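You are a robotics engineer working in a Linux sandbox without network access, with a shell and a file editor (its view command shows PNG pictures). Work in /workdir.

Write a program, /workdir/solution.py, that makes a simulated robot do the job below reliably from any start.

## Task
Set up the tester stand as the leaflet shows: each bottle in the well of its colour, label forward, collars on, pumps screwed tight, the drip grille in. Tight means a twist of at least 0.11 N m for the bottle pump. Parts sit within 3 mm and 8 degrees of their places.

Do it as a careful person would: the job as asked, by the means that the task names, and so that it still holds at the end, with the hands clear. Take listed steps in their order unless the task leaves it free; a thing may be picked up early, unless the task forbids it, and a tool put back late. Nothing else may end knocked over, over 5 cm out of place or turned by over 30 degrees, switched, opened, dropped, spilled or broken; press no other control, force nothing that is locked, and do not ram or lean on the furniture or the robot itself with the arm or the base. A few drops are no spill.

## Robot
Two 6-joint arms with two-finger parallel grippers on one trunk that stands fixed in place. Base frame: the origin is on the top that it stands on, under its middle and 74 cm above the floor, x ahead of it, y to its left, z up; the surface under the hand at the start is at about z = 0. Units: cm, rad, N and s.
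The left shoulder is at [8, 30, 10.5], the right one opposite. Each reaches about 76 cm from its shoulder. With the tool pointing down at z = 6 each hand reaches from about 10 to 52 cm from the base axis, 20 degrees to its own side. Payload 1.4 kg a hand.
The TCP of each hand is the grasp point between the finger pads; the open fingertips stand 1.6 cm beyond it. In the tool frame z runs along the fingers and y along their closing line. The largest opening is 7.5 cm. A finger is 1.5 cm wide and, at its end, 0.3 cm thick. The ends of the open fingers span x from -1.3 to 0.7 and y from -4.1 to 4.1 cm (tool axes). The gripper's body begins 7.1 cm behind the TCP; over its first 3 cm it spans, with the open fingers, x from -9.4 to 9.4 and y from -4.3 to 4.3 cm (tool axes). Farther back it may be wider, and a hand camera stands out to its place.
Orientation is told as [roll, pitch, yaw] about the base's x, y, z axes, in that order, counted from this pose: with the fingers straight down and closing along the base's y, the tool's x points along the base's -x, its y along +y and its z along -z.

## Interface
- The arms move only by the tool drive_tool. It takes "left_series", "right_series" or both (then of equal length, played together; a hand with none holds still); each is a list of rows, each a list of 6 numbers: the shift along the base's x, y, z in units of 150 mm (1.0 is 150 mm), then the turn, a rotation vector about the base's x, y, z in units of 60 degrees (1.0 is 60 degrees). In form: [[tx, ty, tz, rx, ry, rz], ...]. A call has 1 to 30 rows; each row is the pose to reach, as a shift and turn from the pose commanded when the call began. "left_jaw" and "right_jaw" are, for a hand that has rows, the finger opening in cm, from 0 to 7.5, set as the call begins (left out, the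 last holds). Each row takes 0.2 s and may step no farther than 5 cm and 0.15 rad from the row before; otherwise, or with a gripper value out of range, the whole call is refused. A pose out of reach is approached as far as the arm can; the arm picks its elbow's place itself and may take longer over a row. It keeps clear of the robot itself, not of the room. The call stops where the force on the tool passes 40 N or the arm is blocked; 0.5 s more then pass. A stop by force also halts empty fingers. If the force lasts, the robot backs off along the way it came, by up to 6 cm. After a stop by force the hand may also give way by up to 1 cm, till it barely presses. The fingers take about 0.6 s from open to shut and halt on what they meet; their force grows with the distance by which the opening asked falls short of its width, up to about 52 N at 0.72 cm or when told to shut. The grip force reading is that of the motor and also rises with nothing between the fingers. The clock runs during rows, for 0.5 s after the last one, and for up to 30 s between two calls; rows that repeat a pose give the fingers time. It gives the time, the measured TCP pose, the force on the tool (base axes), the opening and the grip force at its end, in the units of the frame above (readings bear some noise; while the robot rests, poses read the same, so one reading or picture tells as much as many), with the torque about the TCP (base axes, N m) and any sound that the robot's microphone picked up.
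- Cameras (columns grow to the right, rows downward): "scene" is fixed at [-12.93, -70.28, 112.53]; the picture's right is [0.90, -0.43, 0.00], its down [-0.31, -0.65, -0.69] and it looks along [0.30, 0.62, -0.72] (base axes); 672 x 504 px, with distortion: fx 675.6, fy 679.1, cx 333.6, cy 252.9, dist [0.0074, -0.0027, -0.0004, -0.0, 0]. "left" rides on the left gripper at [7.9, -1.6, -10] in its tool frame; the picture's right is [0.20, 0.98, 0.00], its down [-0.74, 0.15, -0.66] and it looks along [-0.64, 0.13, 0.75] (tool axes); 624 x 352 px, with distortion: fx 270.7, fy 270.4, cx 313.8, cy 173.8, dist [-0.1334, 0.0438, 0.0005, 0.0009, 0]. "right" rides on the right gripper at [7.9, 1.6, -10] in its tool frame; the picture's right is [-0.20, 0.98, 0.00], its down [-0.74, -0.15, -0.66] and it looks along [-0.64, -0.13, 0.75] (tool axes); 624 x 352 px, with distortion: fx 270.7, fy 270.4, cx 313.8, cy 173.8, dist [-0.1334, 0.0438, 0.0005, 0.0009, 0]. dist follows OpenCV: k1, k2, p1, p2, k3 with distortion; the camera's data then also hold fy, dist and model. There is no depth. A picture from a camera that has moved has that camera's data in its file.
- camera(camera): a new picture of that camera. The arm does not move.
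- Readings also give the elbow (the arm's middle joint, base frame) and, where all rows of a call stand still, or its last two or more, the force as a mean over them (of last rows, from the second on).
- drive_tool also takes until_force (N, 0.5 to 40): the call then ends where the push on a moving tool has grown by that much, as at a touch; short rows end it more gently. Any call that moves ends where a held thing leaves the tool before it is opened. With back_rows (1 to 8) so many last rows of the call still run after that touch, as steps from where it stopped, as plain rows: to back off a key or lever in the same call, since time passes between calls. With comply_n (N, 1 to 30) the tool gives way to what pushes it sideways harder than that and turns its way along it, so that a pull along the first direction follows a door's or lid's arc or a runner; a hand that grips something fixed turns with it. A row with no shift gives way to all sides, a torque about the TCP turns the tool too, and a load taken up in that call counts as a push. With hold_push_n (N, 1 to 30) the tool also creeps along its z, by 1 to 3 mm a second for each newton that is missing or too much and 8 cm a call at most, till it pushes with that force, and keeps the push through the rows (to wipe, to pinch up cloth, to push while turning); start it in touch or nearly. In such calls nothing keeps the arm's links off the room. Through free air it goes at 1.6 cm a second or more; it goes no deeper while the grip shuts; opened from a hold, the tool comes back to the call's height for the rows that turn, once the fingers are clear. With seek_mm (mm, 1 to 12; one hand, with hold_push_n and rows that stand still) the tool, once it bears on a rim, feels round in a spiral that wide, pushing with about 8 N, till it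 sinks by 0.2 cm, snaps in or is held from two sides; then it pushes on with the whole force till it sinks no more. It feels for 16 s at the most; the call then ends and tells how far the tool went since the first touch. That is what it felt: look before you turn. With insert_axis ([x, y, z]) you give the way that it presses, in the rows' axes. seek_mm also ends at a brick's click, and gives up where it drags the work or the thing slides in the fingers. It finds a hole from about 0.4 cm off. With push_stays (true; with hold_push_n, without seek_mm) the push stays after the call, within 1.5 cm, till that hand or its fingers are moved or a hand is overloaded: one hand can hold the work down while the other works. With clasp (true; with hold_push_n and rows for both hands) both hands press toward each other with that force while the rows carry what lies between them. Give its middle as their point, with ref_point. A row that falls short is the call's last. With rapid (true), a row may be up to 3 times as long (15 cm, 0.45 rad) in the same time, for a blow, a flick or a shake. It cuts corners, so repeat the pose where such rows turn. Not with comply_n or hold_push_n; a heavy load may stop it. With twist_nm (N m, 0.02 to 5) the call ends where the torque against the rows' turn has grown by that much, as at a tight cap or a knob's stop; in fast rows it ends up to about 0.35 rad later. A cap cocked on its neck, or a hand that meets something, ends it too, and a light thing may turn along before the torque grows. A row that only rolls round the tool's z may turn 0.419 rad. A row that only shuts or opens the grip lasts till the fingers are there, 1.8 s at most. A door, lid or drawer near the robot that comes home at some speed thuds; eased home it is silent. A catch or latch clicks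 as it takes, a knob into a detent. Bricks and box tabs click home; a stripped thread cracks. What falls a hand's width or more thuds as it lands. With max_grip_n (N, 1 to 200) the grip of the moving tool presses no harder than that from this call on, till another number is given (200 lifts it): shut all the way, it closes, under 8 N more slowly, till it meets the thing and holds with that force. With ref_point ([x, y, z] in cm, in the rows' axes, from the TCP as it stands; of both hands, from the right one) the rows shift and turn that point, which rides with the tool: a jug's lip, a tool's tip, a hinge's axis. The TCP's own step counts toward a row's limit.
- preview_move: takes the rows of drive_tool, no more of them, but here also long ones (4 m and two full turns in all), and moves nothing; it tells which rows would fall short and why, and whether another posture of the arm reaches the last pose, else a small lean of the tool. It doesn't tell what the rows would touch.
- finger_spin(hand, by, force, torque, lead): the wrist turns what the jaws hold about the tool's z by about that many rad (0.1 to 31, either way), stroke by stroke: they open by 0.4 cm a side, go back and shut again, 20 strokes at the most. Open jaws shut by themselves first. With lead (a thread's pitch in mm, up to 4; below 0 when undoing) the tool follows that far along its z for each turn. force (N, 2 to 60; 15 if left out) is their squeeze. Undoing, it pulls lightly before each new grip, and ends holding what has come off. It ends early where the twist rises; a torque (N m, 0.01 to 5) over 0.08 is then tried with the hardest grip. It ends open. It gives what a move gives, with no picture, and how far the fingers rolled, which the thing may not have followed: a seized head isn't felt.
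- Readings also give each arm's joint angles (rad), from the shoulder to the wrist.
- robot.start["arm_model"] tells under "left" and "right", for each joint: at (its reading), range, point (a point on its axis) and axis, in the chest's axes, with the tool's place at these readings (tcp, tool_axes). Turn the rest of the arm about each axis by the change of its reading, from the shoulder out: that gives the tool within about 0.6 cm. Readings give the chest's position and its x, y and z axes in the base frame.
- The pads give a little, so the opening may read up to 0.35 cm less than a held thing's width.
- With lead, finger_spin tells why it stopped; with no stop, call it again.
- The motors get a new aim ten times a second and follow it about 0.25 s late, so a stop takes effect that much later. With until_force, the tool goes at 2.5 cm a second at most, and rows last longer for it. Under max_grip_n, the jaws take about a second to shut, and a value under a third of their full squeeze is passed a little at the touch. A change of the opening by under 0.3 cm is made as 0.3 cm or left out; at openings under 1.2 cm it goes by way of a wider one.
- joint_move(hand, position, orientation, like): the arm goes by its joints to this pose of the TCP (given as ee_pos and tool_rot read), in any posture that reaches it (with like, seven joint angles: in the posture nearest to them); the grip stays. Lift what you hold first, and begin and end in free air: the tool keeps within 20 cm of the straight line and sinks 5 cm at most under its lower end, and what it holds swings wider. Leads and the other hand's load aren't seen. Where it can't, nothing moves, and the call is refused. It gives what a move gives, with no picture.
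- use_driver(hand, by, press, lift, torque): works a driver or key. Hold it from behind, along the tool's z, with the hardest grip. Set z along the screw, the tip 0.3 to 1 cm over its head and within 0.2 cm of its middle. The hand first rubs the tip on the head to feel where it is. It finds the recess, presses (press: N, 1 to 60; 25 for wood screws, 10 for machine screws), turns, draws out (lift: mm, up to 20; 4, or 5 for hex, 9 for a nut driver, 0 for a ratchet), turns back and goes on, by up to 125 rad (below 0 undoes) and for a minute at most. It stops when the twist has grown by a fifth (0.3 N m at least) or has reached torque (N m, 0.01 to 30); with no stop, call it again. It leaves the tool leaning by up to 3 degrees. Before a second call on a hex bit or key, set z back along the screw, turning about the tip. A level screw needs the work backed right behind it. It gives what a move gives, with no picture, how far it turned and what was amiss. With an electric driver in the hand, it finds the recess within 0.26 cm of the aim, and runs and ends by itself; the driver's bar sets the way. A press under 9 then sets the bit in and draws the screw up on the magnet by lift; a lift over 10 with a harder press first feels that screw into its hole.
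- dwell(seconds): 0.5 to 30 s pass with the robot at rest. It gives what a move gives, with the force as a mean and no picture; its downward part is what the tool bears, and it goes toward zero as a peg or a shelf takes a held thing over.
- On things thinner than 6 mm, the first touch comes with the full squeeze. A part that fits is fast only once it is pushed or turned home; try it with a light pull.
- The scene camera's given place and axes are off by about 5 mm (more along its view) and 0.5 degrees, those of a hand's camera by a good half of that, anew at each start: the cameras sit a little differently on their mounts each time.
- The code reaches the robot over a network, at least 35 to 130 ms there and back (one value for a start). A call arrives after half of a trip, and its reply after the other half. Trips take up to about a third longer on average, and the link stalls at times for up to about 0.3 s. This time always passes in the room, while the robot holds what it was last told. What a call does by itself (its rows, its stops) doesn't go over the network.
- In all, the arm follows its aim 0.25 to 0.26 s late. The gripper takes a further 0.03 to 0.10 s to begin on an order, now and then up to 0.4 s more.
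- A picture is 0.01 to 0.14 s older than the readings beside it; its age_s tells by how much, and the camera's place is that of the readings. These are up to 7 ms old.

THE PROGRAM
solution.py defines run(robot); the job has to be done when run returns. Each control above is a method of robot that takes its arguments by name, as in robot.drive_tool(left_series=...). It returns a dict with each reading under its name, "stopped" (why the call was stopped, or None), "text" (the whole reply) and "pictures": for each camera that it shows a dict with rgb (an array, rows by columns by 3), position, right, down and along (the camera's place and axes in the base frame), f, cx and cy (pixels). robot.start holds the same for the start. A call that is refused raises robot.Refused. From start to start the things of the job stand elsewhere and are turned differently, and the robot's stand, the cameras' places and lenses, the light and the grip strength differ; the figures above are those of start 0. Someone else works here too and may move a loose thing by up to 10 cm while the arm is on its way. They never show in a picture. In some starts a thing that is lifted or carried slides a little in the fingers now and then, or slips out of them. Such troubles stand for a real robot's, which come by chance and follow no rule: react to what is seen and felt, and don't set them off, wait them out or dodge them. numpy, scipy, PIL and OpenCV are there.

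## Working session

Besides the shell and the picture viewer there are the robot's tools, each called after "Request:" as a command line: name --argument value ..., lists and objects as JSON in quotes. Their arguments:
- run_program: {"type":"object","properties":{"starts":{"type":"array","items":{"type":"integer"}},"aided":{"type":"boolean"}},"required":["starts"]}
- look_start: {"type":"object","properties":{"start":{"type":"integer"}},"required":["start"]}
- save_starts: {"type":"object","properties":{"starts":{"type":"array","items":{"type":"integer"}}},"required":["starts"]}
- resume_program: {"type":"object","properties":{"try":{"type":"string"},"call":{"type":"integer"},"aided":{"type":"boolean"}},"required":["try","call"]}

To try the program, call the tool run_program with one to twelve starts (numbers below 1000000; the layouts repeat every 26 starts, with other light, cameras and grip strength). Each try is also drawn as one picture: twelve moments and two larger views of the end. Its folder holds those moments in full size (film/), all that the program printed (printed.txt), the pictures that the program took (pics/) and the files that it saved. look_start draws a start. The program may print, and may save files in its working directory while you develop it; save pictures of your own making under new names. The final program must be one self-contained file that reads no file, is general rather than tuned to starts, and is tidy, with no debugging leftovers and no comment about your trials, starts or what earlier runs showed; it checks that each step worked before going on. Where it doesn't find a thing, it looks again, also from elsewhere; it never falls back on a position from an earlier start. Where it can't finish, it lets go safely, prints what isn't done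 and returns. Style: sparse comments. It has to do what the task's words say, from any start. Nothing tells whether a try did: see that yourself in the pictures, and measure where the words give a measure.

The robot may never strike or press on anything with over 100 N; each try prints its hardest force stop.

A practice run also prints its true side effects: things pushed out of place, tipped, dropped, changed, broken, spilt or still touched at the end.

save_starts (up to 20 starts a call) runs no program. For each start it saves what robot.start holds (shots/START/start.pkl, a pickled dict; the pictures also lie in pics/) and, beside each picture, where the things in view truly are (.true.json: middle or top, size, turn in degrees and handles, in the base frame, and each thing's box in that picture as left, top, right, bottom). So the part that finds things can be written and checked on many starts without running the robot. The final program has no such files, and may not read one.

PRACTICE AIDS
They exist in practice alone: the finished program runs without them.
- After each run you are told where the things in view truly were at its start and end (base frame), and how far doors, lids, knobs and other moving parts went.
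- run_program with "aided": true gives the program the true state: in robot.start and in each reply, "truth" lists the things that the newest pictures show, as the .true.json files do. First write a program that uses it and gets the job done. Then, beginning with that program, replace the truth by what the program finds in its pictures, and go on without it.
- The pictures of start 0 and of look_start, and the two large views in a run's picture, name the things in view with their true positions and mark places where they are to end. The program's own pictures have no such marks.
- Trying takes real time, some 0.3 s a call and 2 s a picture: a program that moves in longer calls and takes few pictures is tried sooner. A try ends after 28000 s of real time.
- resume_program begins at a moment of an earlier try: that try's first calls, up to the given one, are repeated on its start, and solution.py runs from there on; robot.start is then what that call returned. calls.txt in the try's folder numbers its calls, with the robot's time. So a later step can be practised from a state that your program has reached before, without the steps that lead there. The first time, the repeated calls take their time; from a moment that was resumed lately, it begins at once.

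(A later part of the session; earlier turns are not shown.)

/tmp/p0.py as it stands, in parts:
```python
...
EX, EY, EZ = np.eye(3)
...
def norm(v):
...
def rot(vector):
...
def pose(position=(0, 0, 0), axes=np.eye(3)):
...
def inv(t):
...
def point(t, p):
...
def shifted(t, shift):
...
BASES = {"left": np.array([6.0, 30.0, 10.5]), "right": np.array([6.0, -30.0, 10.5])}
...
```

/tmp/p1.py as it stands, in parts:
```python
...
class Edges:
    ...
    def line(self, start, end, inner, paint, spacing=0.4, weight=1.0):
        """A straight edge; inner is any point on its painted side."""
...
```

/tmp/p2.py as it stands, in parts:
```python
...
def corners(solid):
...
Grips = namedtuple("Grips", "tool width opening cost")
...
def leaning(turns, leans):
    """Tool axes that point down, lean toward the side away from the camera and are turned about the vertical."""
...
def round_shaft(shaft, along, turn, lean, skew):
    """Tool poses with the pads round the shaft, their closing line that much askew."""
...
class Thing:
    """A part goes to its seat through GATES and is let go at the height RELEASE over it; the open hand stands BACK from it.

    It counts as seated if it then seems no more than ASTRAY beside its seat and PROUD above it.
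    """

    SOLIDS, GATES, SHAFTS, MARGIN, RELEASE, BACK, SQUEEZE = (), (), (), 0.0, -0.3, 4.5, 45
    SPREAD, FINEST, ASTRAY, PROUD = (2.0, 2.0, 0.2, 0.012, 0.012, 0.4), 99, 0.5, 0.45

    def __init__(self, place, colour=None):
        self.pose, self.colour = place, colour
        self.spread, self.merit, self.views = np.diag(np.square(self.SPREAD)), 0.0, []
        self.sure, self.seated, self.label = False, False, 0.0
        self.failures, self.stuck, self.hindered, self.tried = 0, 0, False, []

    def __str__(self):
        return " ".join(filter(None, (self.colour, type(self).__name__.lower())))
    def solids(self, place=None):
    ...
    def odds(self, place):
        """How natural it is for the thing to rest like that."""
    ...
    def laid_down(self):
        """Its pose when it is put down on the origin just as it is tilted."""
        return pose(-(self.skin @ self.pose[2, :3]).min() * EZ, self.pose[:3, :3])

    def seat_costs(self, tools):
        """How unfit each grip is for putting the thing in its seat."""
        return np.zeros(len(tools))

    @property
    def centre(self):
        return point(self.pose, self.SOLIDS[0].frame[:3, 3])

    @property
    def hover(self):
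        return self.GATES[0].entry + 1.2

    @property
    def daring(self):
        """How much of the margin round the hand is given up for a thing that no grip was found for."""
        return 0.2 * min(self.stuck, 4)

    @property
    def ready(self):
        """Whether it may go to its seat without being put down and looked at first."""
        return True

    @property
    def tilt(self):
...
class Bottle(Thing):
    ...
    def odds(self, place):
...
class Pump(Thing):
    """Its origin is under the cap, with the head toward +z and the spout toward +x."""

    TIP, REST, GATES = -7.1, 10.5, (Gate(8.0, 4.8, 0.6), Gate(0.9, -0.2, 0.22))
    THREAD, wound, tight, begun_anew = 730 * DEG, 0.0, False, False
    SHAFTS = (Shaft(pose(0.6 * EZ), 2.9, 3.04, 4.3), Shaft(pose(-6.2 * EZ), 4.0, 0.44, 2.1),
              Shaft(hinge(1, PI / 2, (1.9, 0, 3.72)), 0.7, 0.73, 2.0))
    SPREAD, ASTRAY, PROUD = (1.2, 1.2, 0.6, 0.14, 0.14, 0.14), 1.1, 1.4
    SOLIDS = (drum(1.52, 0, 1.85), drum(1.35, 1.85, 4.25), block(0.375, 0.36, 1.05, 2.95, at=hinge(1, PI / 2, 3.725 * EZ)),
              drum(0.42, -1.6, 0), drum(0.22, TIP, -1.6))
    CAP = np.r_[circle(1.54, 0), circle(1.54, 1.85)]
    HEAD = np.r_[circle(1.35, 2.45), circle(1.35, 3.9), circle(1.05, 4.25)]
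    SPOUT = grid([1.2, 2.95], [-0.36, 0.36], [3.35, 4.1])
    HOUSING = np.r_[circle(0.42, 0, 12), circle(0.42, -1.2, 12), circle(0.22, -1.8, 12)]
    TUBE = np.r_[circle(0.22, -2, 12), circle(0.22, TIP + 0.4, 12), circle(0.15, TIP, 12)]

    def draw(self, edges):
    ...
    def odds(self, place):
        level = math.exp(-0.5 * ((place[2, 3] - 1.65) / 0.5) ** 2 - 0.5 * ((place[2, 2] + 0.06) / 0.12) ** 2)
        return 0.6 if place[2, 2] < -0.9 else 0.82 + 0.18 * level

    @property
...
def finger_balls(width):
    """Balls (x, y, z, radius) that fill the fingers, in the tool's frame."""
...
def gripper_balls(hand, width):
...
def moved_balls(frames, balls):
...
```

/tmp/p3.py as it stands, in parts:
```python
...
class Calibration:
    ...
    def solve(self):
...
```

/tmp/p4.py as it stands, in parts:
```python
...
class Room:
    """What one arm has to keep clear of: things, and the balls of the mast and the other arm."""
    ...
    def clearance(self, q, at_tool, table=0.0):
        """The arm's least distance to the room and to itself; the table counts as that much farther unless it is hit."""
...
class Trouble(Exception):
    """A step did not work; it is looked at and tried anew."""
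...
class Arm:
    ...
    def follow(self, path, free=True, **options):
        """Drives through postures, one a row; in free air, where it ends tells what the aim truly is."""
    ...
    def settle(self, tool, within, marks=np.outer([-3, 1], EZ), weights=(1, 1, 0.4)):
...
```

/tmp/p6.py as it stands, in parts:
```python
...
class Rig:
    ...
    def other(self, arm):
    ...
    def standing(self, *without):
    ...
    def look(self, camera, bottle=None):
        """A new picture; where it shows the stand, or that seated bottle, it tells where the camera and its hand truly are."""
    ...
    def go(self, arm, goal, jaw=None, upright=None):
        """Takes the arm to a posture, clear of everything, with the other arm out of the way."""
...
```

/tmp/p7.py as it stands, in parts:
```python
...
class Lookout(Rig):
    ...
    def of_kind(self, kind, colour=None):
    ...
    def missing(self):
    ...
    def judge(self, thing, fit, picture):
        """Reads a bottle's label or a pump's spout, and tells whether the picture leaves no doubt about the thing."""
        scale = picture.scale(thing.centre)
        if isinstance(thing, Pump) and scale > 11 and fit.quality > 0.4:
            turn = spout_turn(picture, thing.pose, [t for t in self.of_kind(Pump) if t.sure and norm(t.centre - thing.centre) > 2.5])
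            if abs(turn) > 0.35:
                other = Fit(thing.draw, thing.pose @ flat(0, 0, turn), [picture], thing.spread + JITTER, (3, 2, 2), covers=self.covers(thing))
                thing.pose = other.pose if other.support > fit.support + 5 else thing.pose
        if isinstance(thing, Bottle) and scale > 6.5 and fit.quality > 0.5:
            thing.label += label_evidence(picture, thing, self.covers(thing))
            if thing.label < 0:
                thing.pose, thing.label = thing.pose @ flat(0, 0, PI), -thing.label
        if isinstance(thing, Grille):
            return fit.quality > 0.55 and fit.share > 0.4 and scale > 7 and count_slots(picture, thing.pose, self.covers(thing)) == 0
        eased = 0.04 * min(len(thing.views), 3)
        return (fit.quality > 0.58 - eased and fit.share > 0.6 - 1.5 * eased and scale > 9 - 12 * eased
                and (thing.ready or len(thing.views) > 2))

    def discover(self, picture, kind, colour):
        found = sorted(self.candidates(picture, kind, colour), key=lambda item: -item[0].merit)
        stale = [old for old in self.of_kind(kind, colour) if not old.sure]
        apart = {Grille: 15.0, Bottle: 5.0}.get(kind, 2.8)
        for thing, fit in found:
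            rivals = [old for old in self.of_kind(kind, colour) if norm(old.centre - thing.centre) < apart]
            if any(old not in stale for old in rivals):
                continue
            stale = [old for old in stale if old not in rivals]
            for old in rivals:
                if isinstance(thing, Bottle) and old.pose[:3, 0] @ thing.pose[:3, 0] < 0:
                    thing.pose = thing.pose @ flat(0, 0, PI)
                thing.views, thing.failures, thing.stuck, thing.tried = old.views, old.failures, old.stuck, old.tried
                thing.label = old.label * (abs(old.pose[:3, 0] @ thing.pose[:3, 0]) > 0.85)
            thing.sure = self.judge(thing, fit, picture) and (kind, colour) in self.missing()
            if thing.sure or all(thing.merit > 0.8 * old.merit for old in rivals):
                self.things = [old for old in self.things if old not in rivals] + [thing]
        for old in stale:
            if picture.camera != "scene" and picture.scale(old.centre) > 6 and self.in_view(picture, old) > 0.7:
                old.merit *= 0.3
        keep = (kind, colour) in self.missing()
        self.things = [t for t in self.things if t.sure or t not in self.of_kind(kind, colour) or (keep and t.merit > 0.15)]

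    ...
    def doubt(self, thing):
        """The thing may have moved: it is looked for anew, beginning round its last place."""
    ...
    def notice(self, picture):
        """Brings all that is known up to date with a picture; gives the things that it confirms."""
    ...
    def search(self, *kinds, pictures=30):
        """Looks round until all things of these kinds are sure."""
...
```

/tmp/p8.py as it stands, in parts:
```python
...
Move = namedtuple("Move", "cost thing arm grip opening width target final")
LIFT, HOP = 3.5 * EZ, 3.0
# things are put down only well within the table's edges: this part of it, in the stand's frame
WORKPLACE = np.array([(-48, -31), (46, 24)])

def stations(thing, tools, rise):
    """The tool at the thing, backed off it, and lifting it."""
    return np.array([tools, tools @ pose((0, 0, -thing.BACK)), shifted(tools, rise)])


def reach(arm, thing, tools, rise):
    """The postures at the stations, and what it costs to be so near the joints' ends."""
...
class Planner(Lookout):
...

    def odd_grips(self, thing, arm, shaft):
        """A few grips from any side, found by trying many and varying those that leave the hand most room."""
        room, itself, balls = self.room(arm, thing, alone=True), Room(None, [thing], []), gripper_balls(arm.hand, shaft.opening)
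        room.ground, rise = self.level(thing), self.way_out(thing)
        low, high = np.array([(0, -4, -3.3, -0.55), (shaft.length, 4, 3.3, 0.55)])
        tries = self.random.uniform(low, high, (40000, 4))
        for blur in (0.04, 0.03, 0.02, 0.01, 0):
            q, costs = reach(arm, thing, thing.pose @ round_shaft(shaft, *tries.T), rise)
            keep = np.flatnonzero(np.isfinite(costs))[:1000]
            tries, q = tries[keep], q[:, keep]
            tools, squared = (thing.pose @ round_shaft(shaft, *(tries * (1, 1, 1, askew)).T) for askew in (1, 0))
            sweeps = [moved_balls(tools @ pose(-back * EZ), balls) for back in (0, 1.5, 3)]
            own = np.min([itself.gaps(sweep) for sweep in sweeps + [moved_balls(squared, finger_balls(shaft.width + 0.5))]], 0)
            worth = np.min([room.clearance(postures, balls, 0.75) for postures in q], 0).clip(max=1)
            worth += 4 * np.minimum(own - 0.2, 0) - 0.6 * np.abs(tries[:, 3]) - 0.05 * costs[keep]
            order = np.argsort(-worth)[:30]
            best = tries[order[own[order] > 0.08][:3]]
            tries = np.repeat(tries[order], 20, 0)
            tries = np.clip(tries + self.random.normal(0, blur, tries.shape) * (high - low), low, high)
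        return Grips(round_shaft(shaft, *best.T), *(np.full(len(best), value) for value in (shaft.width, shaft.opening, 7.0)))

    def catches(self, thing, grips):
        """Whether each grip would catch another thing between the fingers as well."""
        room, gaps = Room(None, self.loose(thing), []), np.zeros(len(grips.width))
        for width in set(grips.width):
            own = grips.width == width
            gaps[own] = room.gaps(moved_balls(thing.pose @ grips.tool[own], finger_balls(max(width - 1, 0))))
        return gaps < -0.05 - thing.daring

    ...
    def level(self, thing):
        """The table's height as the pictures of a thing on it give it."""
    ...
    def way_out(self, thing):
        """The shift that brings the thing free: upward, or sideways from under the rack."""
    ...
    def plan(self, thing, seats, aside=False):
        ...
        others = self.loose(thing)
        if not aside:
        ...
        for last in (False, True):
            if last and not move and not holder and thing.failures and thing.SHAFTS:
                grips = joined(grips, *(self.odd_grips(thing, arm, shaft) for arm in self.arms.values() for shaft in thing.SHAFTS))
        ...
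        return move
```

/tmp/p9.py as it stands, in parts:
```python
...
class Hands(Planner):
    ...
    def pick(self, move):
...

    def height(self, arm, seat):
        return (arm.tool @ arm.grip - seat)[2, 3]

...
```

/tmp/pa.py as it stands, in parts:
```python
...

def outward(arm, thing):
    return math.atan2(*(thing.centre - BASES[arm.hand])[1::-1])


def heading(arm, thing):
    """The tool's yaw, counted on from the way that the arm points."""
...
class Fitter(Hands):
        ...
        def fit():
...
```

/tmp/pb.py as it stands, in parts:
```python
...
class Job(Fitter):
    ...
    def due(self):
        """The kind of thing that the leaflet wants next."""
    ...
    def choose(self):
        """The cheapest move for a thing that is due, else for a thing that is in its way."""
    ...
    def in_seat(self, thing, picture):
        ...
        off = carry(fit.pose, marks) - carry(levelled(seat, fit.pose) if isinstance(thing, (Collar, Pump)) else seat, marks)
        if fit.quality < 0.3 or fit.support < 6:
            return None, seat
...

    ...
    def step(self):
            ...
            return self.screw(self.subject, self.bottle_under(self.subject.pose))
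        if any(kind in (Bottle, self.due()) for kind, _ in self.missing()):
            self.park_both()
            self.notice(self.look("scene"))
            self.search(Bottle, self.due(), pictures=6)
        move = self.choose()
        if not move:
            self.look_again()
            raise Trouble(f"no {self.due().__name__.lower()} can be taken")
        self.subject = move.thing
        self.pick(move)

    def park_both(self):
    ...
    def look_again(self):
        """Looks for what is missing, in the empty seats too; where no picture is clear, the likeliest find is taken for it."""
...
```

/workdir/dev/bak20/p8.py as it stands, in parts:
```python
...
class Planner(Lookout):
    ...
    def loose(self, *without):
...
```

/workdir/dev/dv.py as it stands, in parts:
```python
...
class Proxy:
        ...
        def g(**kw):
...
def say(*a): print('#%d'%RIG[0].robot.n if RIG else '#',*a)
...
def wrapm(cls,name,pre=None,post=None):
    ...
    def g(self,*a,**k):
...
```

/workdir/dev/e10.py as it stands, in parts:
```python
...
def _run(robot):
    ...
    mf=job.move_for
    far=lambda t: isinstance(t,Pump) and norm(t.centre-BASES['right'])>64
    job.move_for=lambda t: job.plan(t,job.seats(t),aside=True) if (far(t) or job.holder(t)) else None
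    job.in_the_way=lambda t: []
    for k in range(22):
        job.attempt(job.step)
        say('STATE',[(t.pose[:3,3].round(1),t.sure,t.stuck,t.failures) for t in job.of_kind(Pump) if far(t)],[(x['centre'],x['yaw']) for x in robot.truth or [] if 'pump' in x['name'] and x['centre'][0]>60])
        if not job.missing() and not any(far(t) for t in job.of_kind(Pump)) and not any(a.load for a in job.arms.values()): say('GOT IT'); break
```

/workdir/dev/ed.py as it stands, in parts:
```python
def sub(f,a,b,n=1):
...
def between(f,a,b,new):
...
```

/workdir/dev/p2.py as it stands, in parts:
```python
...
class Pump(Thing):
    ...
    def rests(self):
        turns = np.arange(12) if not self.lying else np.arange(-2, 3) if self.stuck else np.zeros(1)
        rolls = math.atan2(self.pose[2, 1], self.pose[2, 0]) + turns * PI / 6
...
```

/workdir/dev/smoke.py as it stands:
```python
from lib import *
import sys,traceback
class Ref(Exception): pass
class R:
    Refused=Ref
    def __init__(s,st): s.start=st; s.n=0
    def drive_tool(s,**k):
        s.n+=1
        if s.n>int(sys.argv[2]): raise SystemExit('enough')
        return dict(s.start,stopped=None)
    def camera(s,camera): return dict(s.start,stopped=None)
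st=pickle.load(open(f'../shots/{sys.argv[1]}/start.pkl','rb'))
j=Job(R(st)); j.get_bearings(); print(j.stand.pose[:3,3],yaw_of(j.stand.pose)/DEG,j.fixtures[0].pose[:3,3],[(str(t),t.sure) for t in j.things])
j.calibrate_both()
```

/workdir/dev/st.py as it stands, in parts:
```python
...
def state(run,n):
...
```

```bash
cd /workdir/dev; cat > /tmp/e.py <<'E'
from ed import *
sub('p2.py','''    It counts as seated if it then seems no more than ASTRAY beside its seat and PROUD above it.
''','''    It counts as seated if more than FAINT of its outline is then seen, at most ASTRAY beside its seat and PROUD above it.
''')
sub('p2.py','''    SPREAD, FINEST, ASTRAY, PROUD = (2.0, 2.0, 0.2, 0.012, 0.012, 0.4), 99, 0.5, 0.45
''','''    SPREAD, FINEST, FAINT, ASTRAY, PROUD = (2.0, 2.0, 0.2, 0.012, 0.012, 0.4), 99, 0.3, 0.5, 0.45
''')
sub('p2.py','''    SPREAD, ASTRAY, PROUD = (1.2, 1.2, 0.6, 0.14, 0.14, 0.14), 1.1, 1.4
''','''    SPREAD, FAINT, ASTRAY, PROUD = (1.2, 1.2, 0.6, 0.14, 0.14, 0.14), 0.43, 1.1, 1.4
''')
sub('p2.py','''        return 0.6 if place[2, 2] < -0.9 else 0.82 + 0.18 * level
''','''        spout = point(place, (2.95, 0, 3.7))[2] - min(place[2, 3] - 1.55, 0)
        return 0.6 if place[2, 2] < -0.9 else (0.82 + 0.18 * level) * np.interp(spout, (-0.9, -0.2), (0.6, 1))
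''')
sub('p2.py','''        self.failures, self.stuck, self.hindered, self.tried = 0, 0, False, []
''','''        self.failures, self.stuck, self.raked, self.hindered, self.tried = 0, 0, 0, False, []
''')
sub('p2.py','''    @property
    def tilt(self):''','''    @property
    def top(self):
        """The point on its upper side, over its centre."""
        return np.r_[self.centre[:2], corners(self.solids()[0])[:, 2].max()]

    @property
    def remote(self):
        """Whether it lies so low and far that it is better drawn nearer than taken with a makeshift grip."""
        return self.top[2] < 5 and self.raked < 6 and min(norm((self.centre - base)[:2]) for base in BASES.values()) > 59

    @property
    def tilt(self):''')
sub('p7.py','''                thing.pose = other.pose if other.support > fit.support + 5 else thing.pose
''','''                if other.support * thing.odds(other.pose) > (fit.support + 5) * thing.odds(thing.pose):
                    thing.pose = other.pose
''')
sub('p7.py','''                thing.views, thing.failures, thing.stuck, thing.tried = old.views, old.failures, old.stuck, old.tried
''','''                thing.views, thing.tried = old.views, old.tried
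                thing.failures, thing.stuck, thing.raked = old.failures, old.stuck, old.raked
''')
sub('pb.py','''        if fit.quality < 0.3 or fit.support < 6:''','''        if fit.quality < thing.FAINT or fit.support < 6:''')
sub('pb.py','''        if any(kind in (Bottle, self.due()) for kind, _ in self.missing()):
            self.park_both()
            self.notice(self.look("scene"))
            self.search(Bottle, self.due(), pictures=6)
        move = self.choose()
        if not move:
            self.look_again()
            raise Trouble(f"no {self.due().__name__.lower()} can be taken")
        self.subject = move.thing
        self.pick(move)
''','''        due = self.due()
        if any(kind in (Bottle, due) for kind, _ in self.missing()):
            self.park_both()
            self.notice(self.look("scene"))
            self.search(Bottle, due, pictures=6)
        move = self.choose()
        if move:
            self.subject = move.thing
            return self.pick(move)
        self.subject = next((thing for thing in self.loose() if isinstance(thing, due) and thing.sure and thing.remote), None)
        if self.subject:
            return self.rake(self.subject)
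        self.look_again()
        raise Trouble(f"no {due.__name__.lower()} can be taken")
''')
between('p8.py','''    def odd_grips(self''','''    def catches(self''','''    def evolve(self, low, high, rate):
        """Tries many sets of numbers within bounds and varies those that rate best; gives the best in order, and their ratings."""
        tries = self.random.uniform(low, high, (40000, len(low)))
        for blur in (0.04, 0.03, 0.02, 0.01, 0):
            worth = rate(tries)
            order = np.argsort(-worth)[:30]
            best, worth = tries[order], worth[order]
            tries = np.repeat(best, 20, 0)
            tries = np.clip(tries + self.random.normal(0, blur, tries.shape) * (high - low), low, high)
        return best, worth

    def odd_grips(self, thing, arm, shaft):
        """A few grips round a shaft, from whatever side leaves the hand most room."""
        room, itself, balls = self.room(arm, thing, alone=True), Room(None, [thing], []), gripper_balls(arm.hand, shaft.opening)
        room.ground, rise = self.level(thing), self.way_out(thing)

        def own_gaps(tries):
            tools, squared = (thing.pose @ round_shaft(shaft, *(tries * (1, 1, 1, askew)).T) for askew in (1, 0))
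            sweeps = [moved_balls(tools @ pose(-back * EZ), balls) for back in (0, 1.5, 3)]
            return np.min([itself.gaps(sweep) for sweep in sweeps + [moved_balls(squared, finger_balls(shaft.width + 0.5))]], 0)

        def rate(tries):
            q, costs = reach(arm, thing, thing.pose @ round_shaft(shaft, *tries.T), rise)
            keep, worth = np.flatnonzero(np.isfinite(costs))[:1000], np.full(len(tries), -np.inf)
            worth[keep] = np.min([room.clearance(postures, balls, 0.75) for postures in q[:, keep]], 0).clip(max=1)
            worth[keep] += 4 * np.minimum(own_gaps(tries[keep]) - 0.2, 0) - 0.6 * np.abs(tries[keep, 3]) - 0.05 * costs[keep]
            return worth

        best, worth = self.evolve(*np.array([(0, -4, -3.3, -0.55), (shaft.length, 4, 3.3, 0.55)]), rate)
        best = best[np.isfinite(worth) & (own_gaps(best) > 0.08)][:3]
        return Grips(round_shaft(shaft, *best.T), *(np.full(len(best), value) for value in (shaft.width, shaft.opening, 7.0)))

    def rake_for(self, thing, arm):
        """The tool's pose with the shut fingers' tips on a thing, and the shift that draws it nearer, with most room for both."""
        room, balls, others = self.room(arm, thing, alone=True), gripper_balls(arm.hand, 0), self.standing(thing)
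        away = outward(arm, thing)

        def strokes(turn, lean, roll, way):
            axes = leaning(away + turn, lean) @ rot(np.outer(roll, EZ))
            return pose(thing.top - axes @ (0, 0, 1.5), axes), -RAKE * rot(np.outer(away + way, EZ)) @ EX

        def rate(tries):
            tools, shifts = strokes(*tries.T)
            path = [shifted(tools, share * shifts - 0.3 * EZ) for share in (0, 0.25, 0.5, 0.75, 1)]
            q, margin = arm.solve(np.array(path + [shifted(tools, 0.25 * shifts + LIFT)]))
            keep, worth = np.flatnonzero(margin.min(0) > 0.05)[:1000], np.full(len(tries), -np.inf)
            gaps = [room.clearance(postures, balls, 0.75) for postures in q[:, keep]]
            gaps += [self.gaps(thing, shifted(thing.pose, share * shifts[keep]), others) + 0.3 for share in (0.3, 0.5, 0.7, 1)]
            worth[keep] = np.min(gaps, 0).clip(max=1.2) + np.minimum(3 * margin.min(0)[keep], 0.4) - 0.6 * tries[keep, 3] ** 2
            return worth - 0.2 * tries[:, 1]

        best, worth = self.evolve(*np.array([(-1.2, 0.6, -2, -1.2), (1.2, 1.35, 2, 1.2)]), rate)
        if worth[0] < -0.7 - thing.daring:
            raise Trouble(f"the {thing} is out of reach")
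        return [each[0] for each in strokes(*best[:1].T)]

''')
sub('p8.py','''LIFT, HOP = 3.5 * EZ, 3.0
''','''LIFT, HOP, RAKE = 3.5 * EZ, 3.0, 12.0
''')
sub('p8.py','''def stations(thing''','''def outward(arm, thing):
    return math.atan2(*(thing.centre - BASES[arm.hand])[1::-1])


def stations(thing''')
sub('pa.py','''def outward(arm, thing):
    return math.atan2(*(thing.centre - BASES[arm.hand])[1::-1])


''','')
sub('p8.py','''thing.failures and thing.SHAFTS:''','''thing.failures and thing.SHAFTS and not thing.remote:''')
sub('p9.py','''    def height(self, arm, seat):''','''    def rake(self, thing):
        """Draws a thing that no grip reaches nearer, under the tips of the shut fingers."""
        arm = min(self.arms.values(), key=lambda arm: norm(thing.centre - BASES[arm.hand]))
        thing.raked += 1
        (tool, shift), top = self.rake_for(thing, arm), thing.top
        self.go(arm, arm.solve(shifted(tool, 0.25 * shift + LIFT))[0], 0)
        self.notice(self.look(arm.hand))
        if not thing.sure or norm(thing.top - top) > 1.5:
            raise Trouble(f"the {thing} is not seen where it was")
        tool = shifted(tool, thing.top - top)
        arm.line(shifted(tool, 1.2 * EZ), 5, exact=False)
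        arm.settle(shifted(tool, 1.2 * EZ), 0.3)
        shifts = np.r_[np.outer(np.linspace(0.8, -1.2, 6), EZ), np.outer(np.linspace(0, 1, 18), shift) - 1.2 * EZ]
        self.doubt(thing)
        arm.follow(arm.solve(inv(arm.error) @ shifted(tool, shifts))[0], free=False)
        thing.pose = shifted(thing.pose, shift)
        arm.line(shifted(arm.tool, LIFT), exact=False)

    def height(self, arm, seat):''')
E
PYTHONPATH=.:$PYTHONPATH python /tmp/e.py; cat ed.py; cat > /tmp/f.py <<'E'
from st import *
r,d,L,l=state('030_start1053',560)
t=[t for t in r.of_kind(Pump) if t.pose[0,3]>68][0]; a=r.arms['right']
print(t.top,t.remote)
for k in range(3):
    t0=time.time(); T,s=r.rake_for(t,a); print(T[:3,2].round(2),T[:3,0].round(2),s.round(1),time.time()-t0)
    room=r.room(a,t,alone=True); q,m=a.solve(shifted(T,np.outer(np.linspace(0,1,7),s))); print(room.clearance(q,gripper_balls('right',0),.75).round(2),m.round(2),r.gaps(t,shifted(t.pose,np.outer(np.linspace(0,1,7),s)),r.standing(t)).round(2))
t0=time.time()
for sh in t.SHAFTS:
  for a in r.arms.values(): g=r.odd_grips(t,a,sh); print(len(g.cost),end=' ')
print(time.time()-t0)
E
PYTHONPATH=.:$PYTHONPATH python /tmp/f.py
```

```text
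def sub(f,a,b,n=1):
    s=open(f).read(); assert a in s,(f,a); open(f,'w').write(s.replace(a,b) if n==0 else s.replace(a,b,n))
def between(f,a,b,new):
    s=open(f).read(); i=s.index(a); j=s.index(b,i) if b else len(s); open(f,'w').write(s[:i]+new+s[j:])
[ 71.55  -51.249   3.262] True
[ 0.88  0.28 -0.39] [-0.19  0.95  0.25] [-11.3  -3.9   0. ] 0.9972565174102783
[0.66 0.7  0.93 1.13 1.14 1.14 1.14] [0.08 0.14 0.19 0.22 0.25 0.27 0.29] [0.41 1.2  0.4  0.35 0.44 1.01 2.65]
[ 0.88  0.27 -0.4 ] [-0.17  0.95  0.26] [-11.3  -3.9   0. ] 0.913773775100708
[0.57 0.63 0.87 1.1  1.11 1.11 1.11] [0.09 0.15 0.19 0.23 0.25 0.28 0.3 ] [0.41 1.2  0.4  0.36 0.44 1.01 2.65]
[ 0.87  0.26 -0.42] [-0.17  0.96  0.24] [-11.5  -3.5   0. ] 0.944563627243042
[0.47 0.52 0.69 0.86 1.03 1.56 1.56] [0.08 0.15 0.19 0.23 0.26 0.28 0.3 ] [0.41 1.13 0.26 0.15 0.28 0.71 2.46]
0 3 0 3 0 3 1.7897586822509766
```

```bash
cd /workdir/dev; cat > /tmp/e.py <<'E'
from ed import *
sub('p8.py','''            gaps = [room.clearance(postures, balls, 0.75) for postures in q[:, keep]]
            gaps += [self.gaps(thing, shifted(thing.pose, share * shifts[keep]), others) + 0.3 for share in (0.3, 0.5, 0.7, 1)]
            worth[keep] = np.min(gaps, 0).clip(max=1.2) + np.minimum(3 * margin.min(0)[keep], 0.4) - 0.6 * tries[keep, 3] ** 2
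            return worth - 0.2 * tries[:, 1]
''','''            hand = np.min([room.clearance(postures, balls, 0.75) for postures in q[:, keep]], 0)
            load = np.min([self.gaps(thing, shifted(thing.pose, share * shifts[keep]), others) for share in (0.3, 0.5, 0.7, 1)], 0)
            worth[keep] = np.minimum(hand, 1.2) + 0.5 * np.minimum(load, 1) + np.minimum(3 * margin.min(0)[keep], 0.4)
            return worth - 0.2 * tries[:, 1] - 0.6 * tries[:, 3] ** 2
''')
sub('e10.py',"norm(t.centre-BASES['right'])>64","t.centre[0]>52 and t.centre[1]<-42")
sub('e10.py',"x['centre'][0]>60","x['centre'][0]>52 and x['centre'][1]<-40")
sub('e10.py',"range(22)","range(12)")
open('dv.py','a').write('''wrapm(Hands,'rake',lambda s,t:say('RAKE',t,t.centre.round(1),'t %.0f'%s.robot.t))\n''')
E
PYTHONPATH=.:$PYTHONPATH python /tmp/e.py; PYTHONPATH=.:$PYTHONPATH python /tmp/f.py; ./mk.sh dv.py e10.py; timeout 500 python smoke.py 39 22 2>&1 | tail -3
```

```text
[ 71.55  -51.249   3.262] True
[ 0.87  0.29 -0.39] [-0.2   0.95  0.26] [-10.6  -5.7   0. ] 0.9791696071624756
[0.72 1.07 1.08 1.08 1.08 1.08 1.08] [0.07 0.12 0.16 0.19 0.21 0.23 0.24] [0.41 1.42 1.01 0.96 1.65 2.52 3.67]
[ 0.87  0.28 -0.4 ] [-0.19  0.95  0.26] [-10.4  -5.9   0. ] 0.8588359355926514
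[0.68 1.08 1.17 1.17 1.17 1.17 1.17] [0.07 0.12 0.16 0.19 0.21 0.22 0.24] [0.41 1.44 1.09 1.05 1.8  2.71 3.83]
[ 0.87  0.28 -0.41] [-0.19  0.95  0.25] [-10.5  -5.8   0. ] 0.8496174812316895
[0.7  1.07 1.33 1.33 1.33 1.33 1.33] [0.06 0.12 0.15 0.18 0.2  0.22 0.24] [0.41 1.43 1.04 1.   1.71 2.59 3.73]
0 3 0 3 0 3 1.8076465129852295
[ 43.607 -16.566   0.   ] -46.932988172651186 [63.964  5.624  0.406] [('blue bottle', np.False_), ('pink bottle', np.False_), ('collar', np.False_), ('collar', np.False_), ('collar', np.False_), ('pump', False), ('grille', np.False_)]
enough
```

Request:
run_program --starts '[13,39,1001,1027,1053,65]' --aided true

```text
start 13: the program ran to its end; ended at 763 s after 307 calls; force stops 0; side effects: none; picture: runs/031_start13/film.png
truly, at the start (base frame, cm): blue tester bottle middle [15.1, 18.5, 5.7], turned -103.0 degrees; tester collar middle [12.4, 8.6, 0.5], turned 168.0 degrees; orange tester bottle middle [27.2, -5.0, 5.7], turned 94.0 degrees; tester collar middle [41.2, 7.1, 0.5], turned -138.0 degrees; green tester bottle middle [20.9, -0.3, 5.7], turned 174.0 degrees; tester collar middle [46.4, -5.1, 0.5], turned -24.0 degrees; pink tester bottle middle [34.8, 17.0, 5.7], turned -167.0 degrees; tester collar middle [32.4, -34.7, 0.5], turned 123.0 degrees; drip grille middle [15.3, -23.6, 0.7], turned 133.0 degrees; bottle pump middle [37.7, -39.4, 1.5], turned 65.0 degrees; bottle pump middle [54.4, 1.1, 2.2], turned -139.0 degrees; bottle pump middle [46.9, -30.7, 1.5], turned 25.0 degrees; sealed cotton pads carton middle [29.0, 46.0, 4.5], turned -44.0 degrees; leaflet middle [64.0, 5.3, 13.3], turned -49.0 degrees
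truly, at the end (base frame, cm): blue tester bottle middle [15.1, 18.5, 5.7], turned -103.0 degrees; tester collar middle [12.4, 8.6, 0.5], turned 168.0 degrees; orange tester bottle middle [27.2, -5.0, 5.7], turned 94.0 degrees; tester collar middle [41.2, 7.1, 0.5], turned -138.0 degrees; green tester bottle middle [20.9, -0.3, 5.7], turned 174.0 degrees; tester collar middle [46.4, -5.1, 0.5], turned -24.0 degrees; pink tester bottle middle [34.8, 17.0, 5.7], turned -167.0 degrees; tester collar middle [32.4, -34.7, 0.5], turned 123.0 degrees; drip grille middle [15.3, -23.6, 0.7], turned 133.0 degrees; bottle pump middle [37.7, -39.4, 1.5], turned 65.0 degrees; bottle pump middle [54.4, 1.1, 2.2], turned -139.0 degrees; bottle pump middle [72.7, -52.0, 1.5], turned -118.0 degrees; bottle pump middle [46.9, -30.7, 1.5], turned 25.0 degrees; sealed tint gloves carton middle [9.2, 65.8, 4.5], turned -37.0 degrees; sealed cotton pads carton middle [29.0, 46.0, 4.5], turned -44.0 degrees
#307 STATE [(array([ 61.6, -60.8,   1.6]), False, 1, 1)] [([72.7, -52.0, 1.5], -118.0)] troubles 3 crash 2 t 762 wall 553 cpu 125

start 39: the program ran to its end; ended at 713 s after 297 calls; force stops 0; side effects: none; picture: runs/031_start39/film.png
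truly, at the start (base frame, cm): blue tester bottle middle [15.1, 18.5, 5.7], turned -103.0 degrees; tester collar middle [12.4, 8.6, 0.5], turned 168.0 degrees; orange tester bottle middle [27.2, -5.0, 5.7], turned 94.0 degrees; tester collar middle [41.2, 7.1, 0.5], turned -138.0 degrees; green tester bottle middle [20.9, -0.3, 5.7], turned 174.0 degrees; tester collar middle [46.4, -5.1, 0.5], turned -24.0 degrees; pink tester bottle middle [34.8, 17.0, 5.7], turned -167.0 degrees; tester collar middle [32.4, -34.7, 0.5], turned 123.0 degrees; drip grille middle [15.3, -23.6, 0.7], turned 133.0 degrees; bottle pump middle [37.7, -39.4, 1.5], turned 65.0 degrees; bottle pump middle [54.4, 1.1, 2.2], turned -139.0 degrees; bottle pump middle [46.9, -30.7, 1.5], turned 25.0 degrees; sealed cotton pads carton middle [29.0, 46.0, 4.5], turned -44.0 degrees; leaflet middle [64.0, 5.3, 13.3], turned -49.0 degrees
truly, at the end (base frame, cm): blue tester bottle middle [15.1, 18.5, 5.7], turned -103.0 degrees; tester collar middle [12.4, 8.6, 0.5], turned 168.0 degrees; orange tester bottle middle [27.2, -5.0, 5.7], turned 94.0 degrees; tester collar middle [41.2, 7.1, 0.5], turned -138.0 degrees; green tester bottle middle [20.9, -0.3, 5.7], turned 174.0 degrees; tester collar middle [46.4, -5.1, 0.5], turned -24.0 degrees; pink tester bottle middle [34.8, 17.0, 5.7], turned -167.0 degrees; tester collar middle [32.4, -34.7, 0.5], turned 123.0 degrees; drip grille middle [15.3, -23.6, 0.7], turned 133.0 degrees; bottle pump middle [37.7, -39.4, 1.5], turned 65.0 degrees; bottle pump middle [54.4, 1.1, 2.2], turned -139.0 degrees; bottle pump middle [73.9, -51.6, 1.6], turned -117.0 degrees; bottle pump middle [46.9, -30.7, 1.5], turned 25.0 degrees; sealed cotton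 pads carton middle [29.0, 46.0, 4.5], turned -44.0 degrees
#297 STATE [(array([ 63.5, -47.5,   2. ]), np.False_, 0, 0), (array([ 61., -44.,   2.]), np.False_, 0, 0), (array([ 61.4, -58.5,   1.7]), False, 1, 1)] [([73.9, -51.6, 1.6], -117.0)] troubles 4 crash 3 t 713 wall 544 cpu 121

start 1001: the program ran to its end; ended at 801 s after 360 calls; force stops 0; side effects: none; picture: runs/031_start1001/film.png
truly, at the start (base frame, cm): blue tester bottle middle [15.1, 18.5, 5.7], turned -103.0 degrees; tester collar middle [12.4, 8.6, 0.5], turned 168.0 degrees; orange tester bottle middle [27.2, -5.0, 5.7], turned 94.0 degrees; tester collar middle [41.2, 7.1, 0.5], turned -138.0 degrees; green tester bottle middle [20.9, -0.3, 5.7], turned 174.0 degrees; tester collar middle [46.4, -5.1, 0.5], turned -24.0 degrees; pink tester bottle middle [34.8, 17.0, 5.7], turned -167.0 degrees; tester collar middle [32.4, -34.7, 0.5], turned 123.0 degrees; drip grille middle [15.3, -23.6, 0.7], turned 133.0 degrees; bottle pump middle [37.7, -39.4, 1.5], turned 65.0 degrees; bottle pump middle [54.4, 1.1, 2.2], turned -139.0 degrees; bottle pump middle [46.9, -30.7, 1.5], turned 25.0 degrees; sealed cotton pads carton middle [29.0, 46.0, 4.5], turned -44.0 degrees; leaflet middle [64.0, 5.3, 13.3], turned -49.0 degrees
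truly, at the end (base frame, cm): blue tester bottle middle [15.1, 18.5, 5.7], turned -103.0 degrees; tester collar middle [12.4, 8.6, 0.5], turned 168.0 degrees; orange tester bottle middle [27.2, -5.0, 5.7], turned 94.0 degrees; tester collar middle [41.2, 7.1, 0.5], turned -138.0 degrees; green tester bottle middle [20.9, -0.3, 5.7], turned 174.0 degrees; tester collar middle [46.4, -5.1, 0.5], turned -24.0 degrees; pink tester bottle middle [34.8, 17.0, 5.7], turned -167.0 degrees; tester collar middle [32.4, -34.7, 0.5], turned 123.0 degrees; drip grille middle [15.3, -23.6, 0.7], turned 133.0 degrees; bottle pump middle [37.7, -39.4, 1.5], turned 65.0 degrees; bottle pump middle [54.4, 1.1, 2.2], turned -139.0 degrees; bottle pump middle [73.7, -50.7, 1.5], turned -117.0 degrees; bottle pump middle [46.9, -30.7, 1.5], turned 25.0 degrees; sealed tint gloves carton middle [9.2, 65.8, 4.5], turned -37.0 degrees; small mirror middle [-15.8, 58.9, 4.7], turned -65.0 degrees; sealed cotton pads carton middle [29.0, 46.0, 4.5], turned -44.0 degrees
#360 STATE [(array([ 72.5, -43.9,   3.6]), np.False_, 0, 0), (array([ 73.3, -50.7,   1.4]), True, 0, 0), (array([ 64.7, -51.2,   3.2]), np.False_, 0, 0), (array([ 59.7, -43. ,   2.8]), np.False_, 0, 0 troubles 7 crash 5 t 800 wall 611 cpu 140

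start 1027: the program ran to its end; ended at 645 s after 263 calls; force stops 0; side effects: none; picture: runs/031_start1027/film.png
truly, at the start (base frame, cm): blue tester bottle middle [15.1, 18.5, 5.7], turned -103.0 degrees; tester collar middle [12.4, 8.6, 0.5], turned 168.0 degrees; orange tester bottle middle [27.2, -5.0, 5.7], turned 94.0 degrees; tester collar middle [41.2, 7.1, 0.5], turned -138.0 degrees; green tester bottle middle [20.9, -0.3, 5.7], turned 174.0 degrees; tester collar middle [46.4, -5.1, 0.5], turned -24.0 degrees; pink tester bottle middle [34.8, 17.0, 5.7], turned -167.0 degrees; tester collar middle [32.4, -34.7, 0.5], turned 123.0 degrees; drip grille middle [15.3, -23.6, 0.7], turned 133.0 degrees; bottle pump middle [37.7, -39.4, 1.5], turned 65.0 degrees; bottle pump middle [54.4, 1.1, 2.2], turned -139.0 degrees; bottle pump middle [46.9, -30.7, 1.5], turned 25.0 degrees; sealed cotton pads carton middle [29.0, 46.0, 4.5], turned -44.0 degrees; leaflet middle [64.0, 5.3, 13.3], turned -49.0 degrees
truly, at the end (base frame, cm): blue tester bottle middle [15.1, 18.5, 5.7], turned -103.0 degrees; tester collar middle [12.4, 8.6, 0.5], turned 168.0 degrees; orange tester bottle middle [27.2, -5.0, 5.7], turned 94.0 degrees; tester collar middle [41.2, 7.1, 0.5], turned -138.0 degrees; green tester bottle middle [20.9, -0.3, 5.7], turned 174.0 degrees; tester collar middle [46.4, -5.1, 0.5], turned -24.0 degrees; pink tester bottle middle [34.8, 17.0, 5.7], turned -167.0 degrees; tester collar middle [32.4, -34.7, 0.5], turned 123.0 degrees; drip grille middle [15.3, -23.6, 0.7], turned 133.0 degrees; bottle pump middle [37.7, -39.4, 1.5], turned 65.0 degrees; bottle pump middle [54.4, 1.1, 2.2], turned -139.0 degrees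; bottle pump middle [72.5, -51.9, 1.5], turned -119.0 degrees; bottle pump middle [46.9, -30.7, 1.5], turned 25.0 degrees; sealed cotton pads carton middle [29.0, 46.0, 4.5], turned -44.0 degrees
#263 STATE [(array([ 61.2, -59.9,   2. ]), False, 1, 1)] [([72.5, -51.9, 1.5], -119.0)] troubles 2 crash 2 t 645 wall 491 cpu 113

start 1053: the program ran to its end; ended at 817 s after 338 calls; force stops 0; side effects: none; picture: runs/031_start1053/film.png
truly, at the start (base frame, cm): blue tester bottle middle [15.1, 18.5, 5.7], turned -103.0 degrees; tester collar middle [12.4, 8.6, 0.5], turned 168.0 degrees; orange tester bottle middle [27.2, -5.0, 5.7], turned 94.0 degrees; tester collar middle [41.2, 7.1, 0.5], turned -138.0 degrees; green tester bottle middle [20.9, -0.3, 5.7], turned 174.0 degrees; tester collar middle [46.4, -5.1, 0.5], turned -24.0 degrees; pink tester bottle middle [34.8, 17.0, 5.7], turned -167.0 degrees; tester collar middle [32.4, -34.7, 0.5], turned 123.0 degrees; drip grille middle [15.3, -23.6, 0.7], turned 133.0 degrees; bottle pump middle [37.7, -39.4, 1.5], turned 65.0 degrees; bottle pump middle [54.4, 1.1, 2.2], turned -139.0 degrees; bottle pump middle [46.9, -30.7, 1.5], turned 25.0 degrees; sealed cotton pads carton middle [29.0, 46.0, 4.5], turned -44.0 degrees; leaflet middle [64.0, 5.3, 13.3], turned -49.0 degrees
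truly, at the end (base frame, cm): blue tester bottle middle [15.1, 18.5, 5.7], turned -103.0 degrees; tester collar middle [12.4, 8.6, 0.5], turned 168.0 degrees; orange tester bottle middle [27.2, -5.0, 5.7], turned 94.0 degrees; tester collar middle [41.2, 7.1, 0.5], turned -138.0 degrees; green tester bottle middle [20.9, -0.3, 5.7], turned 174.0 degrees; tester collar middle [46.4, -5.1, 0.5], turned -24.0 degrees; pink tester bottle middle [34.8, 17.0, 5.7], turned -167.0 degrees; tester collar middle [32.4, -34.7, 0.5], turned 123.0 degrees; drip grille middle [15.3, -23.6, 0.7], turned 133.0 degrees; bottle pump middle [37.7, -39.4, 1.5], turned 65.0 degrees; bottle pump middle [54.4, 1.1, 2.2], turned -139.0 degrees; bottle pump middle [73.7, -51.2, 1.5], turned -108.0 degrees; sealed tint gloves carton middle [9.2, 65.8, 4.5], turned -37.0 degrees; sealed cotton pads carton middle [29.0, 46.0, 4.5], turned -44.0 degrees
#338 STATE [(array([ 64.8, -49.7,   1.8]), np.False_, 0, 0), (array([ 60.9, -57.6,   1.8]), False, 1, 1)] [([73.7, -51.2, 1.5], -108.0)] troubles 5 crash 2 t 817 wall 617 cpu 142

start 65: the program ran to its end; ended at 998 s after 422 calls; force stops 0; side effects: none; picture: runs/031_start65/film.png
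truly, at the start (base frame, cm): blue tester bottle middle [15.1, 18.5, 5.7], turned -103.0 degrees; tester collar middle [12.4, 8.6, 0.5], turned 168.0 degrees; orange tester bottle middle [27.2, -5.0, 5.7], turned 94.0 degrees; tester collar middle [41.2, 7.1, 0.5], turned -138.0 degrees; green tester bottle middle [20.9, -0.3, 5.7], turned 174.0 degrees; tester collar middle [46.4, -5.1, 0.5], turned -24.0 degrees; pink tester bottle middle [34.8, 17.0, 5.7], turned -167.0 degrees; tester collar middle [32.4, -34.7, 0.5], turned 123.0 degrees; drip grille middle [15.3, -23.6, 0.7], turned 133.0 degrees; bottle pump middle [37.7, -39.4, 1.5], turned 65.0 degrees; bottle pump middle [54.4, 1.1, 2.2], turned -139.0 degrees; bottle pump middle [46.9, -30.7, 1.5], turned 25.0 degrees; sealed cotton pads carton middle [29.0, 46.0, 4.5], turned -44.0 degrees; leaflet middle [64.0, 5.3, 13.3], turned -49.0 degrees
truly, at the end (base frame, cm): blue tester bottle middle [15.1, 18.5, 5.7], turned -103.0 degrees; tester collar middle [12.4, 8.6, 0.5], turned 168.0 degrees; orange tester bottle middle [27.2, -5.0, 5.7], turned 94.0 degrees; tester collar middle [41.2, 7.1, 0.5], turned -138.0 degrees; green tester bottle middle [20.9, -0.3, 5.7], turned 174.0 degrees; tester collar middle [46.4, -5.1, 0.5], turned -24.0 degrees; pink tester bottle middle [34.8, 17.0, 5.7], turned -167.0 degrees; tester collar middle [32.4, -34.7, 0.5], turned 123.0 degrees; drip grille middle [15.3, -23.6, 0.7], turned 133.0 degrees; bottle pump middle [37.7, -39.4, 1.5], turned 65.0 degrees; bottle pump middle [54.4, 1.1, 2.2], turned -139.0 degrees; bottle pump middle [46.9, -30.7, 1.5], turned 25.0 degrees; sealed cotton pads carton middle [29.0, 46.0, 4.5], turned -44.0 degrees; leaflet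 middle [64.0, 5.3, 13.3], turned -49.0 degrees
#422 STATE [] [] troubles 8 crash 7 t 998 wall 721 cpu 182
```

```bash
cd /workdir/dev; for s in 13 1053; do echo == $s; grep -v "SEAT\|doubt pump \[ [345]" ../runs/031_start$s/out.txt | cut -c1-220 | head -60; done; grep -h "Error" ../runs/031_*/out.txt | sort | uniq -c
```

```text
== 13
no pump can be taken
#116 TROUBLE no pump can be taken 
#116 STATE [(array([ 72.7, -50.9,   1.6]), True, 0, 0)] [([75.0, -49.7, 1.5], -96.0)]
#116 RAKE pump [ 71.7 -50.9   1.5] t 300
#121   doubt pump [ 73. -51.   2.]
#123 STATE [(array([ 61.7, -55.8,   1.6]), False, 1, 1)] [([74.9, -50.2, 1.3], -90.0)]
#137   doubt pump [55. -2.  1.]
min() iterable argument is empty
#153 TROUBLE min() iterable argument is empty CRASH last):
  File "solution.py", line 2852, in attempt
    action()
    ~~~~~~^^
  File "solution.py", line 2800, in step
    self.look_again()
    ~~~~~~~~~~~~~~~^^
  File "solution.py", line 2818, in look_again
    if (kind, colour) in self.missing() and self.confirm(thing):
                                            ~~~~~~~~~~~~^^^^^^^
  File "solution.py", line 2738, in confirm
    bottle = self.bottle_under(thing.pose) if isinstance(thing, (Collar, Pump)) else None
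             ~~~~~~~~~~~~~~~~~^^^^^^^^^^^^
  File "solution.py", line 2667, in bottle_under
    return min(self.seated(Bottle), key=lambda bottle: norm((bottle.pose - place)[:2, 3]))
ValueError: min() iterable argument is empty

#153 STATE [(array([ 63.6, -50.6,   1.4]), np.False_, 0, 0), (array([ 72.5, -51.4,   1.4]), True, 0, 0)] [([74.9, -50.2, 1.3], -90.0)]
#168 RAKE pump [ 71.6 -51.4   1.4] t 416
#172   doubt pump [ 73. -51.   1.]
#174 STATE [(array([ 63.6, -50.6,   1.4]), np.False_, 0, 0), (array([ 62. , -57.2,   1.4]), False, 1, 1)] [([74.6, -50.3, 1.5], -104.0)]
#184 RAKE pump [ 71.4 -51.2   1.5] t 456
#188   doubt pump [ 72. -51.   2.]
#190 STATE [(array([ 62.2, -57.7,   1.5]), False, 1, 1)] [([74.4, -50.3, 1.5], -104.0)]
min() iterable argument is empty
#220 TROUBLE min() iterable argument is empty CRASH last):
  File "solution.py", line 2852, in attempt
    action()
    ~~~~~~^^
  File "solution.py", line 2800, in step
    self.look_again()
    ~~~~~~~~~~~~~~~^^
  File "solution.py", line 2818, in look_again
    if (kind, colour) in self.missing() and self.confirm(thing):
                                            ~~~~~~~~~~~~^^^^^^^
  File "solution.py", line 2738, in confirm
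    bottle = self.bottle_under(thing.pose) if isinstance(thing, (Collar, Pump)) else None
             ~~~~~~~~~~~~~~~~~^^^^^^^^^^^^
  File "solution.py", line 2667, in bottle_under
    return min(self.seated(Bottle), key=lambda bottle: norm((bottle.pose - place)[:2, 3]))
ValueError: min() iterable argument is empty

#220 STATE [(array([ 63.1, -50.2,   4.2]), np.False_, 0, 0), (array([ 72.3, -43.6,   3.2]), np.False_, 0, 0)] []
#224   doubt pump [55. -2.  2.]
#224 RAKE pump [ 71.4 -51.3   1.3] t 555
#228   doubt pump [ 72. -52.   1.]
#230 STATE [(array([ 61.9, -57.6,   1.4]), False, 1, 1)] [([74.0, -50.7, 1.4], -104.0)]
#238 RAKE pump [ 70.4 -51.2   1.4] t 594
#242   doubt pump [ 71. -51.   1.]
#244 STATE [(array([ 60.4, -56.4,   0.9]), False, 1, 1)] [([73.8, -51.0, 1.3], -96.0)]
#250 RAKE pump [ 70.8 -52.    1.4] t 623
#253   doubt pump [ 72. -52.   1.]
== 1053
min() iterable argument is empty
#152 TROUBLE min() iterable argument is empty CRASH last):
  File "solution.py", line 2852, in attempt
    action()
    ~~~~~~^^
  File "solution.py", line 2800, in step
    self.look_again()
    ~~~~~~~~~~~~~~~^^
  File "solution.py", line 2818, in look_again
    if (kind, colour) in self.missing() and self.confirm(thing):
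                                            ~~~~~~~~~~~~^^^^^^^
  File "solution.py", line 2738, in confirm
    bottle = self.bottle_under(thing.pose) if isinstance(thing, (Collar, Pump)) else None
             ~~~~~~~~~~~~~~~~~^^^^^^^^^^^^
  File "solution.py", line 2667, in bottle_under
    return min(self.seated(Bottle), key=lambda bottle: norm((bottle.pose - place)[:2, 3]))
ValueError: min() iterable argument is empty

#152 STATE [] []
no pump can be taken
#174 TROUBLE no pump can be taken 
#174 STATE [(array([ 72.3, -51. ,   1.9]), True, 0, 0)] [([75.0, -49.7, 1.5], -96.0)]
#174   doubt pump [55. -1.  1.]
#174 RAKE pump [ 71.4 -51.    1.9] t 424
#178   doubt pump [ 72. -51.   2.]
#180 STATE [(array([ 61.8, -56.9,   1.9]), False, 1, 1)] [([74.7, -50.2, 1.3], -89.0)]
#194 RAKE pump [ 70.7 -51.3   1.9] t 474
#198   doubt pump [ 72. -51.   2.]
#200 STATE [(array([ 59. , -51.5,   1.6]), np.False_, 0, 0), (array([ 62.4, -58.6,   1.8]), False, 1, 1)] [([74.3, -50.7, 1.5], -99.0)]
#208 RAKE pump [ 66.8 -52.3   3.2] t 507
#212   doubt pump [ 68. -52.   3.]
#214 STATE [(array([ 56.4, -56.4,   2.7]), False, 1, 1), (array([ 72. , -52. ,   1.3]), True, 1, 1)] [([74.3, -50.7, 1.5], -99.0)]
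#228 RAKE pump [ 71.1 -51.9   1.3] t 552
#232   doubt pump [ 72. -52.   2.]
#234 STATE [(array([ 61.4, -58.2,   1.6]), False, 2, 2), (array([ 64.9, -50.4,   2.6]), np.False_, 0, 0)] [([74.1, -51.0, 1.3], -96.0)]
#242 RAKE pump [ 70.3 -52.1   1.8] t 584
#245   doubt pump [ 71. -52.   2.]
#247 STATE [(array([ 61.5, -59.3,   1.8]), False, 1, 1), (array([ 65.6, -50.2,   2.1]), True, 1, 1)] [([74.1, -50.9, 1.5], -106.0)]
#261 RAKE pump [ 64.7 -50.1   2. ] t 635
the pump is out of reach
#261 TROUBLE the pump is out of reach 
#261 STATE [(array([ 65.6, -50.1,   2.1]), True, 2, 3), (array([ 71.3, -52.1,   1.9]), True, 1, 1)] [([74.1, -50.9, 1.5], -106.0)]
#261   doubt pump [ 66. -50.   2.]
#261 RAKE pump [ 70.4 -52.    1.8] t 635
#264   doubt pump [ 71. -52.   2.]
#266 STATE [(array([ 65.6, -50.1,   2.1]), False, 3, 4), (array([ 61.4, -59. ,   1.8]), False, 2, 2)] [([74.1, -50.9, 1.5], -106.0)]
#286   doubt orange bottle [27. -6.  0.]
min() iterable argument is empty
#300 TROUBLE min() iterable argument is empty CRASH last):
  File "solution.py", line 2852, in attempt
    action()
    ~~~~~~^^
  File "solution.py", line 2800, in step
    self.look_again()
    ~~~~~~~~~~~~~~~^^
  File "solution.py", line 2818, in look_again
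    if (kind, colour) in self.missing() and self.confirm(thing):
                                            ~~~~~~~~~~~~^^^^^^^
  File "solution.py", line 2738, in confirm
    bottle = self.bottle_under(thing.pose) if isinstance(thing, (Collar, Pump)) else None
     21 ValueError: min() iterable argument is empty
```

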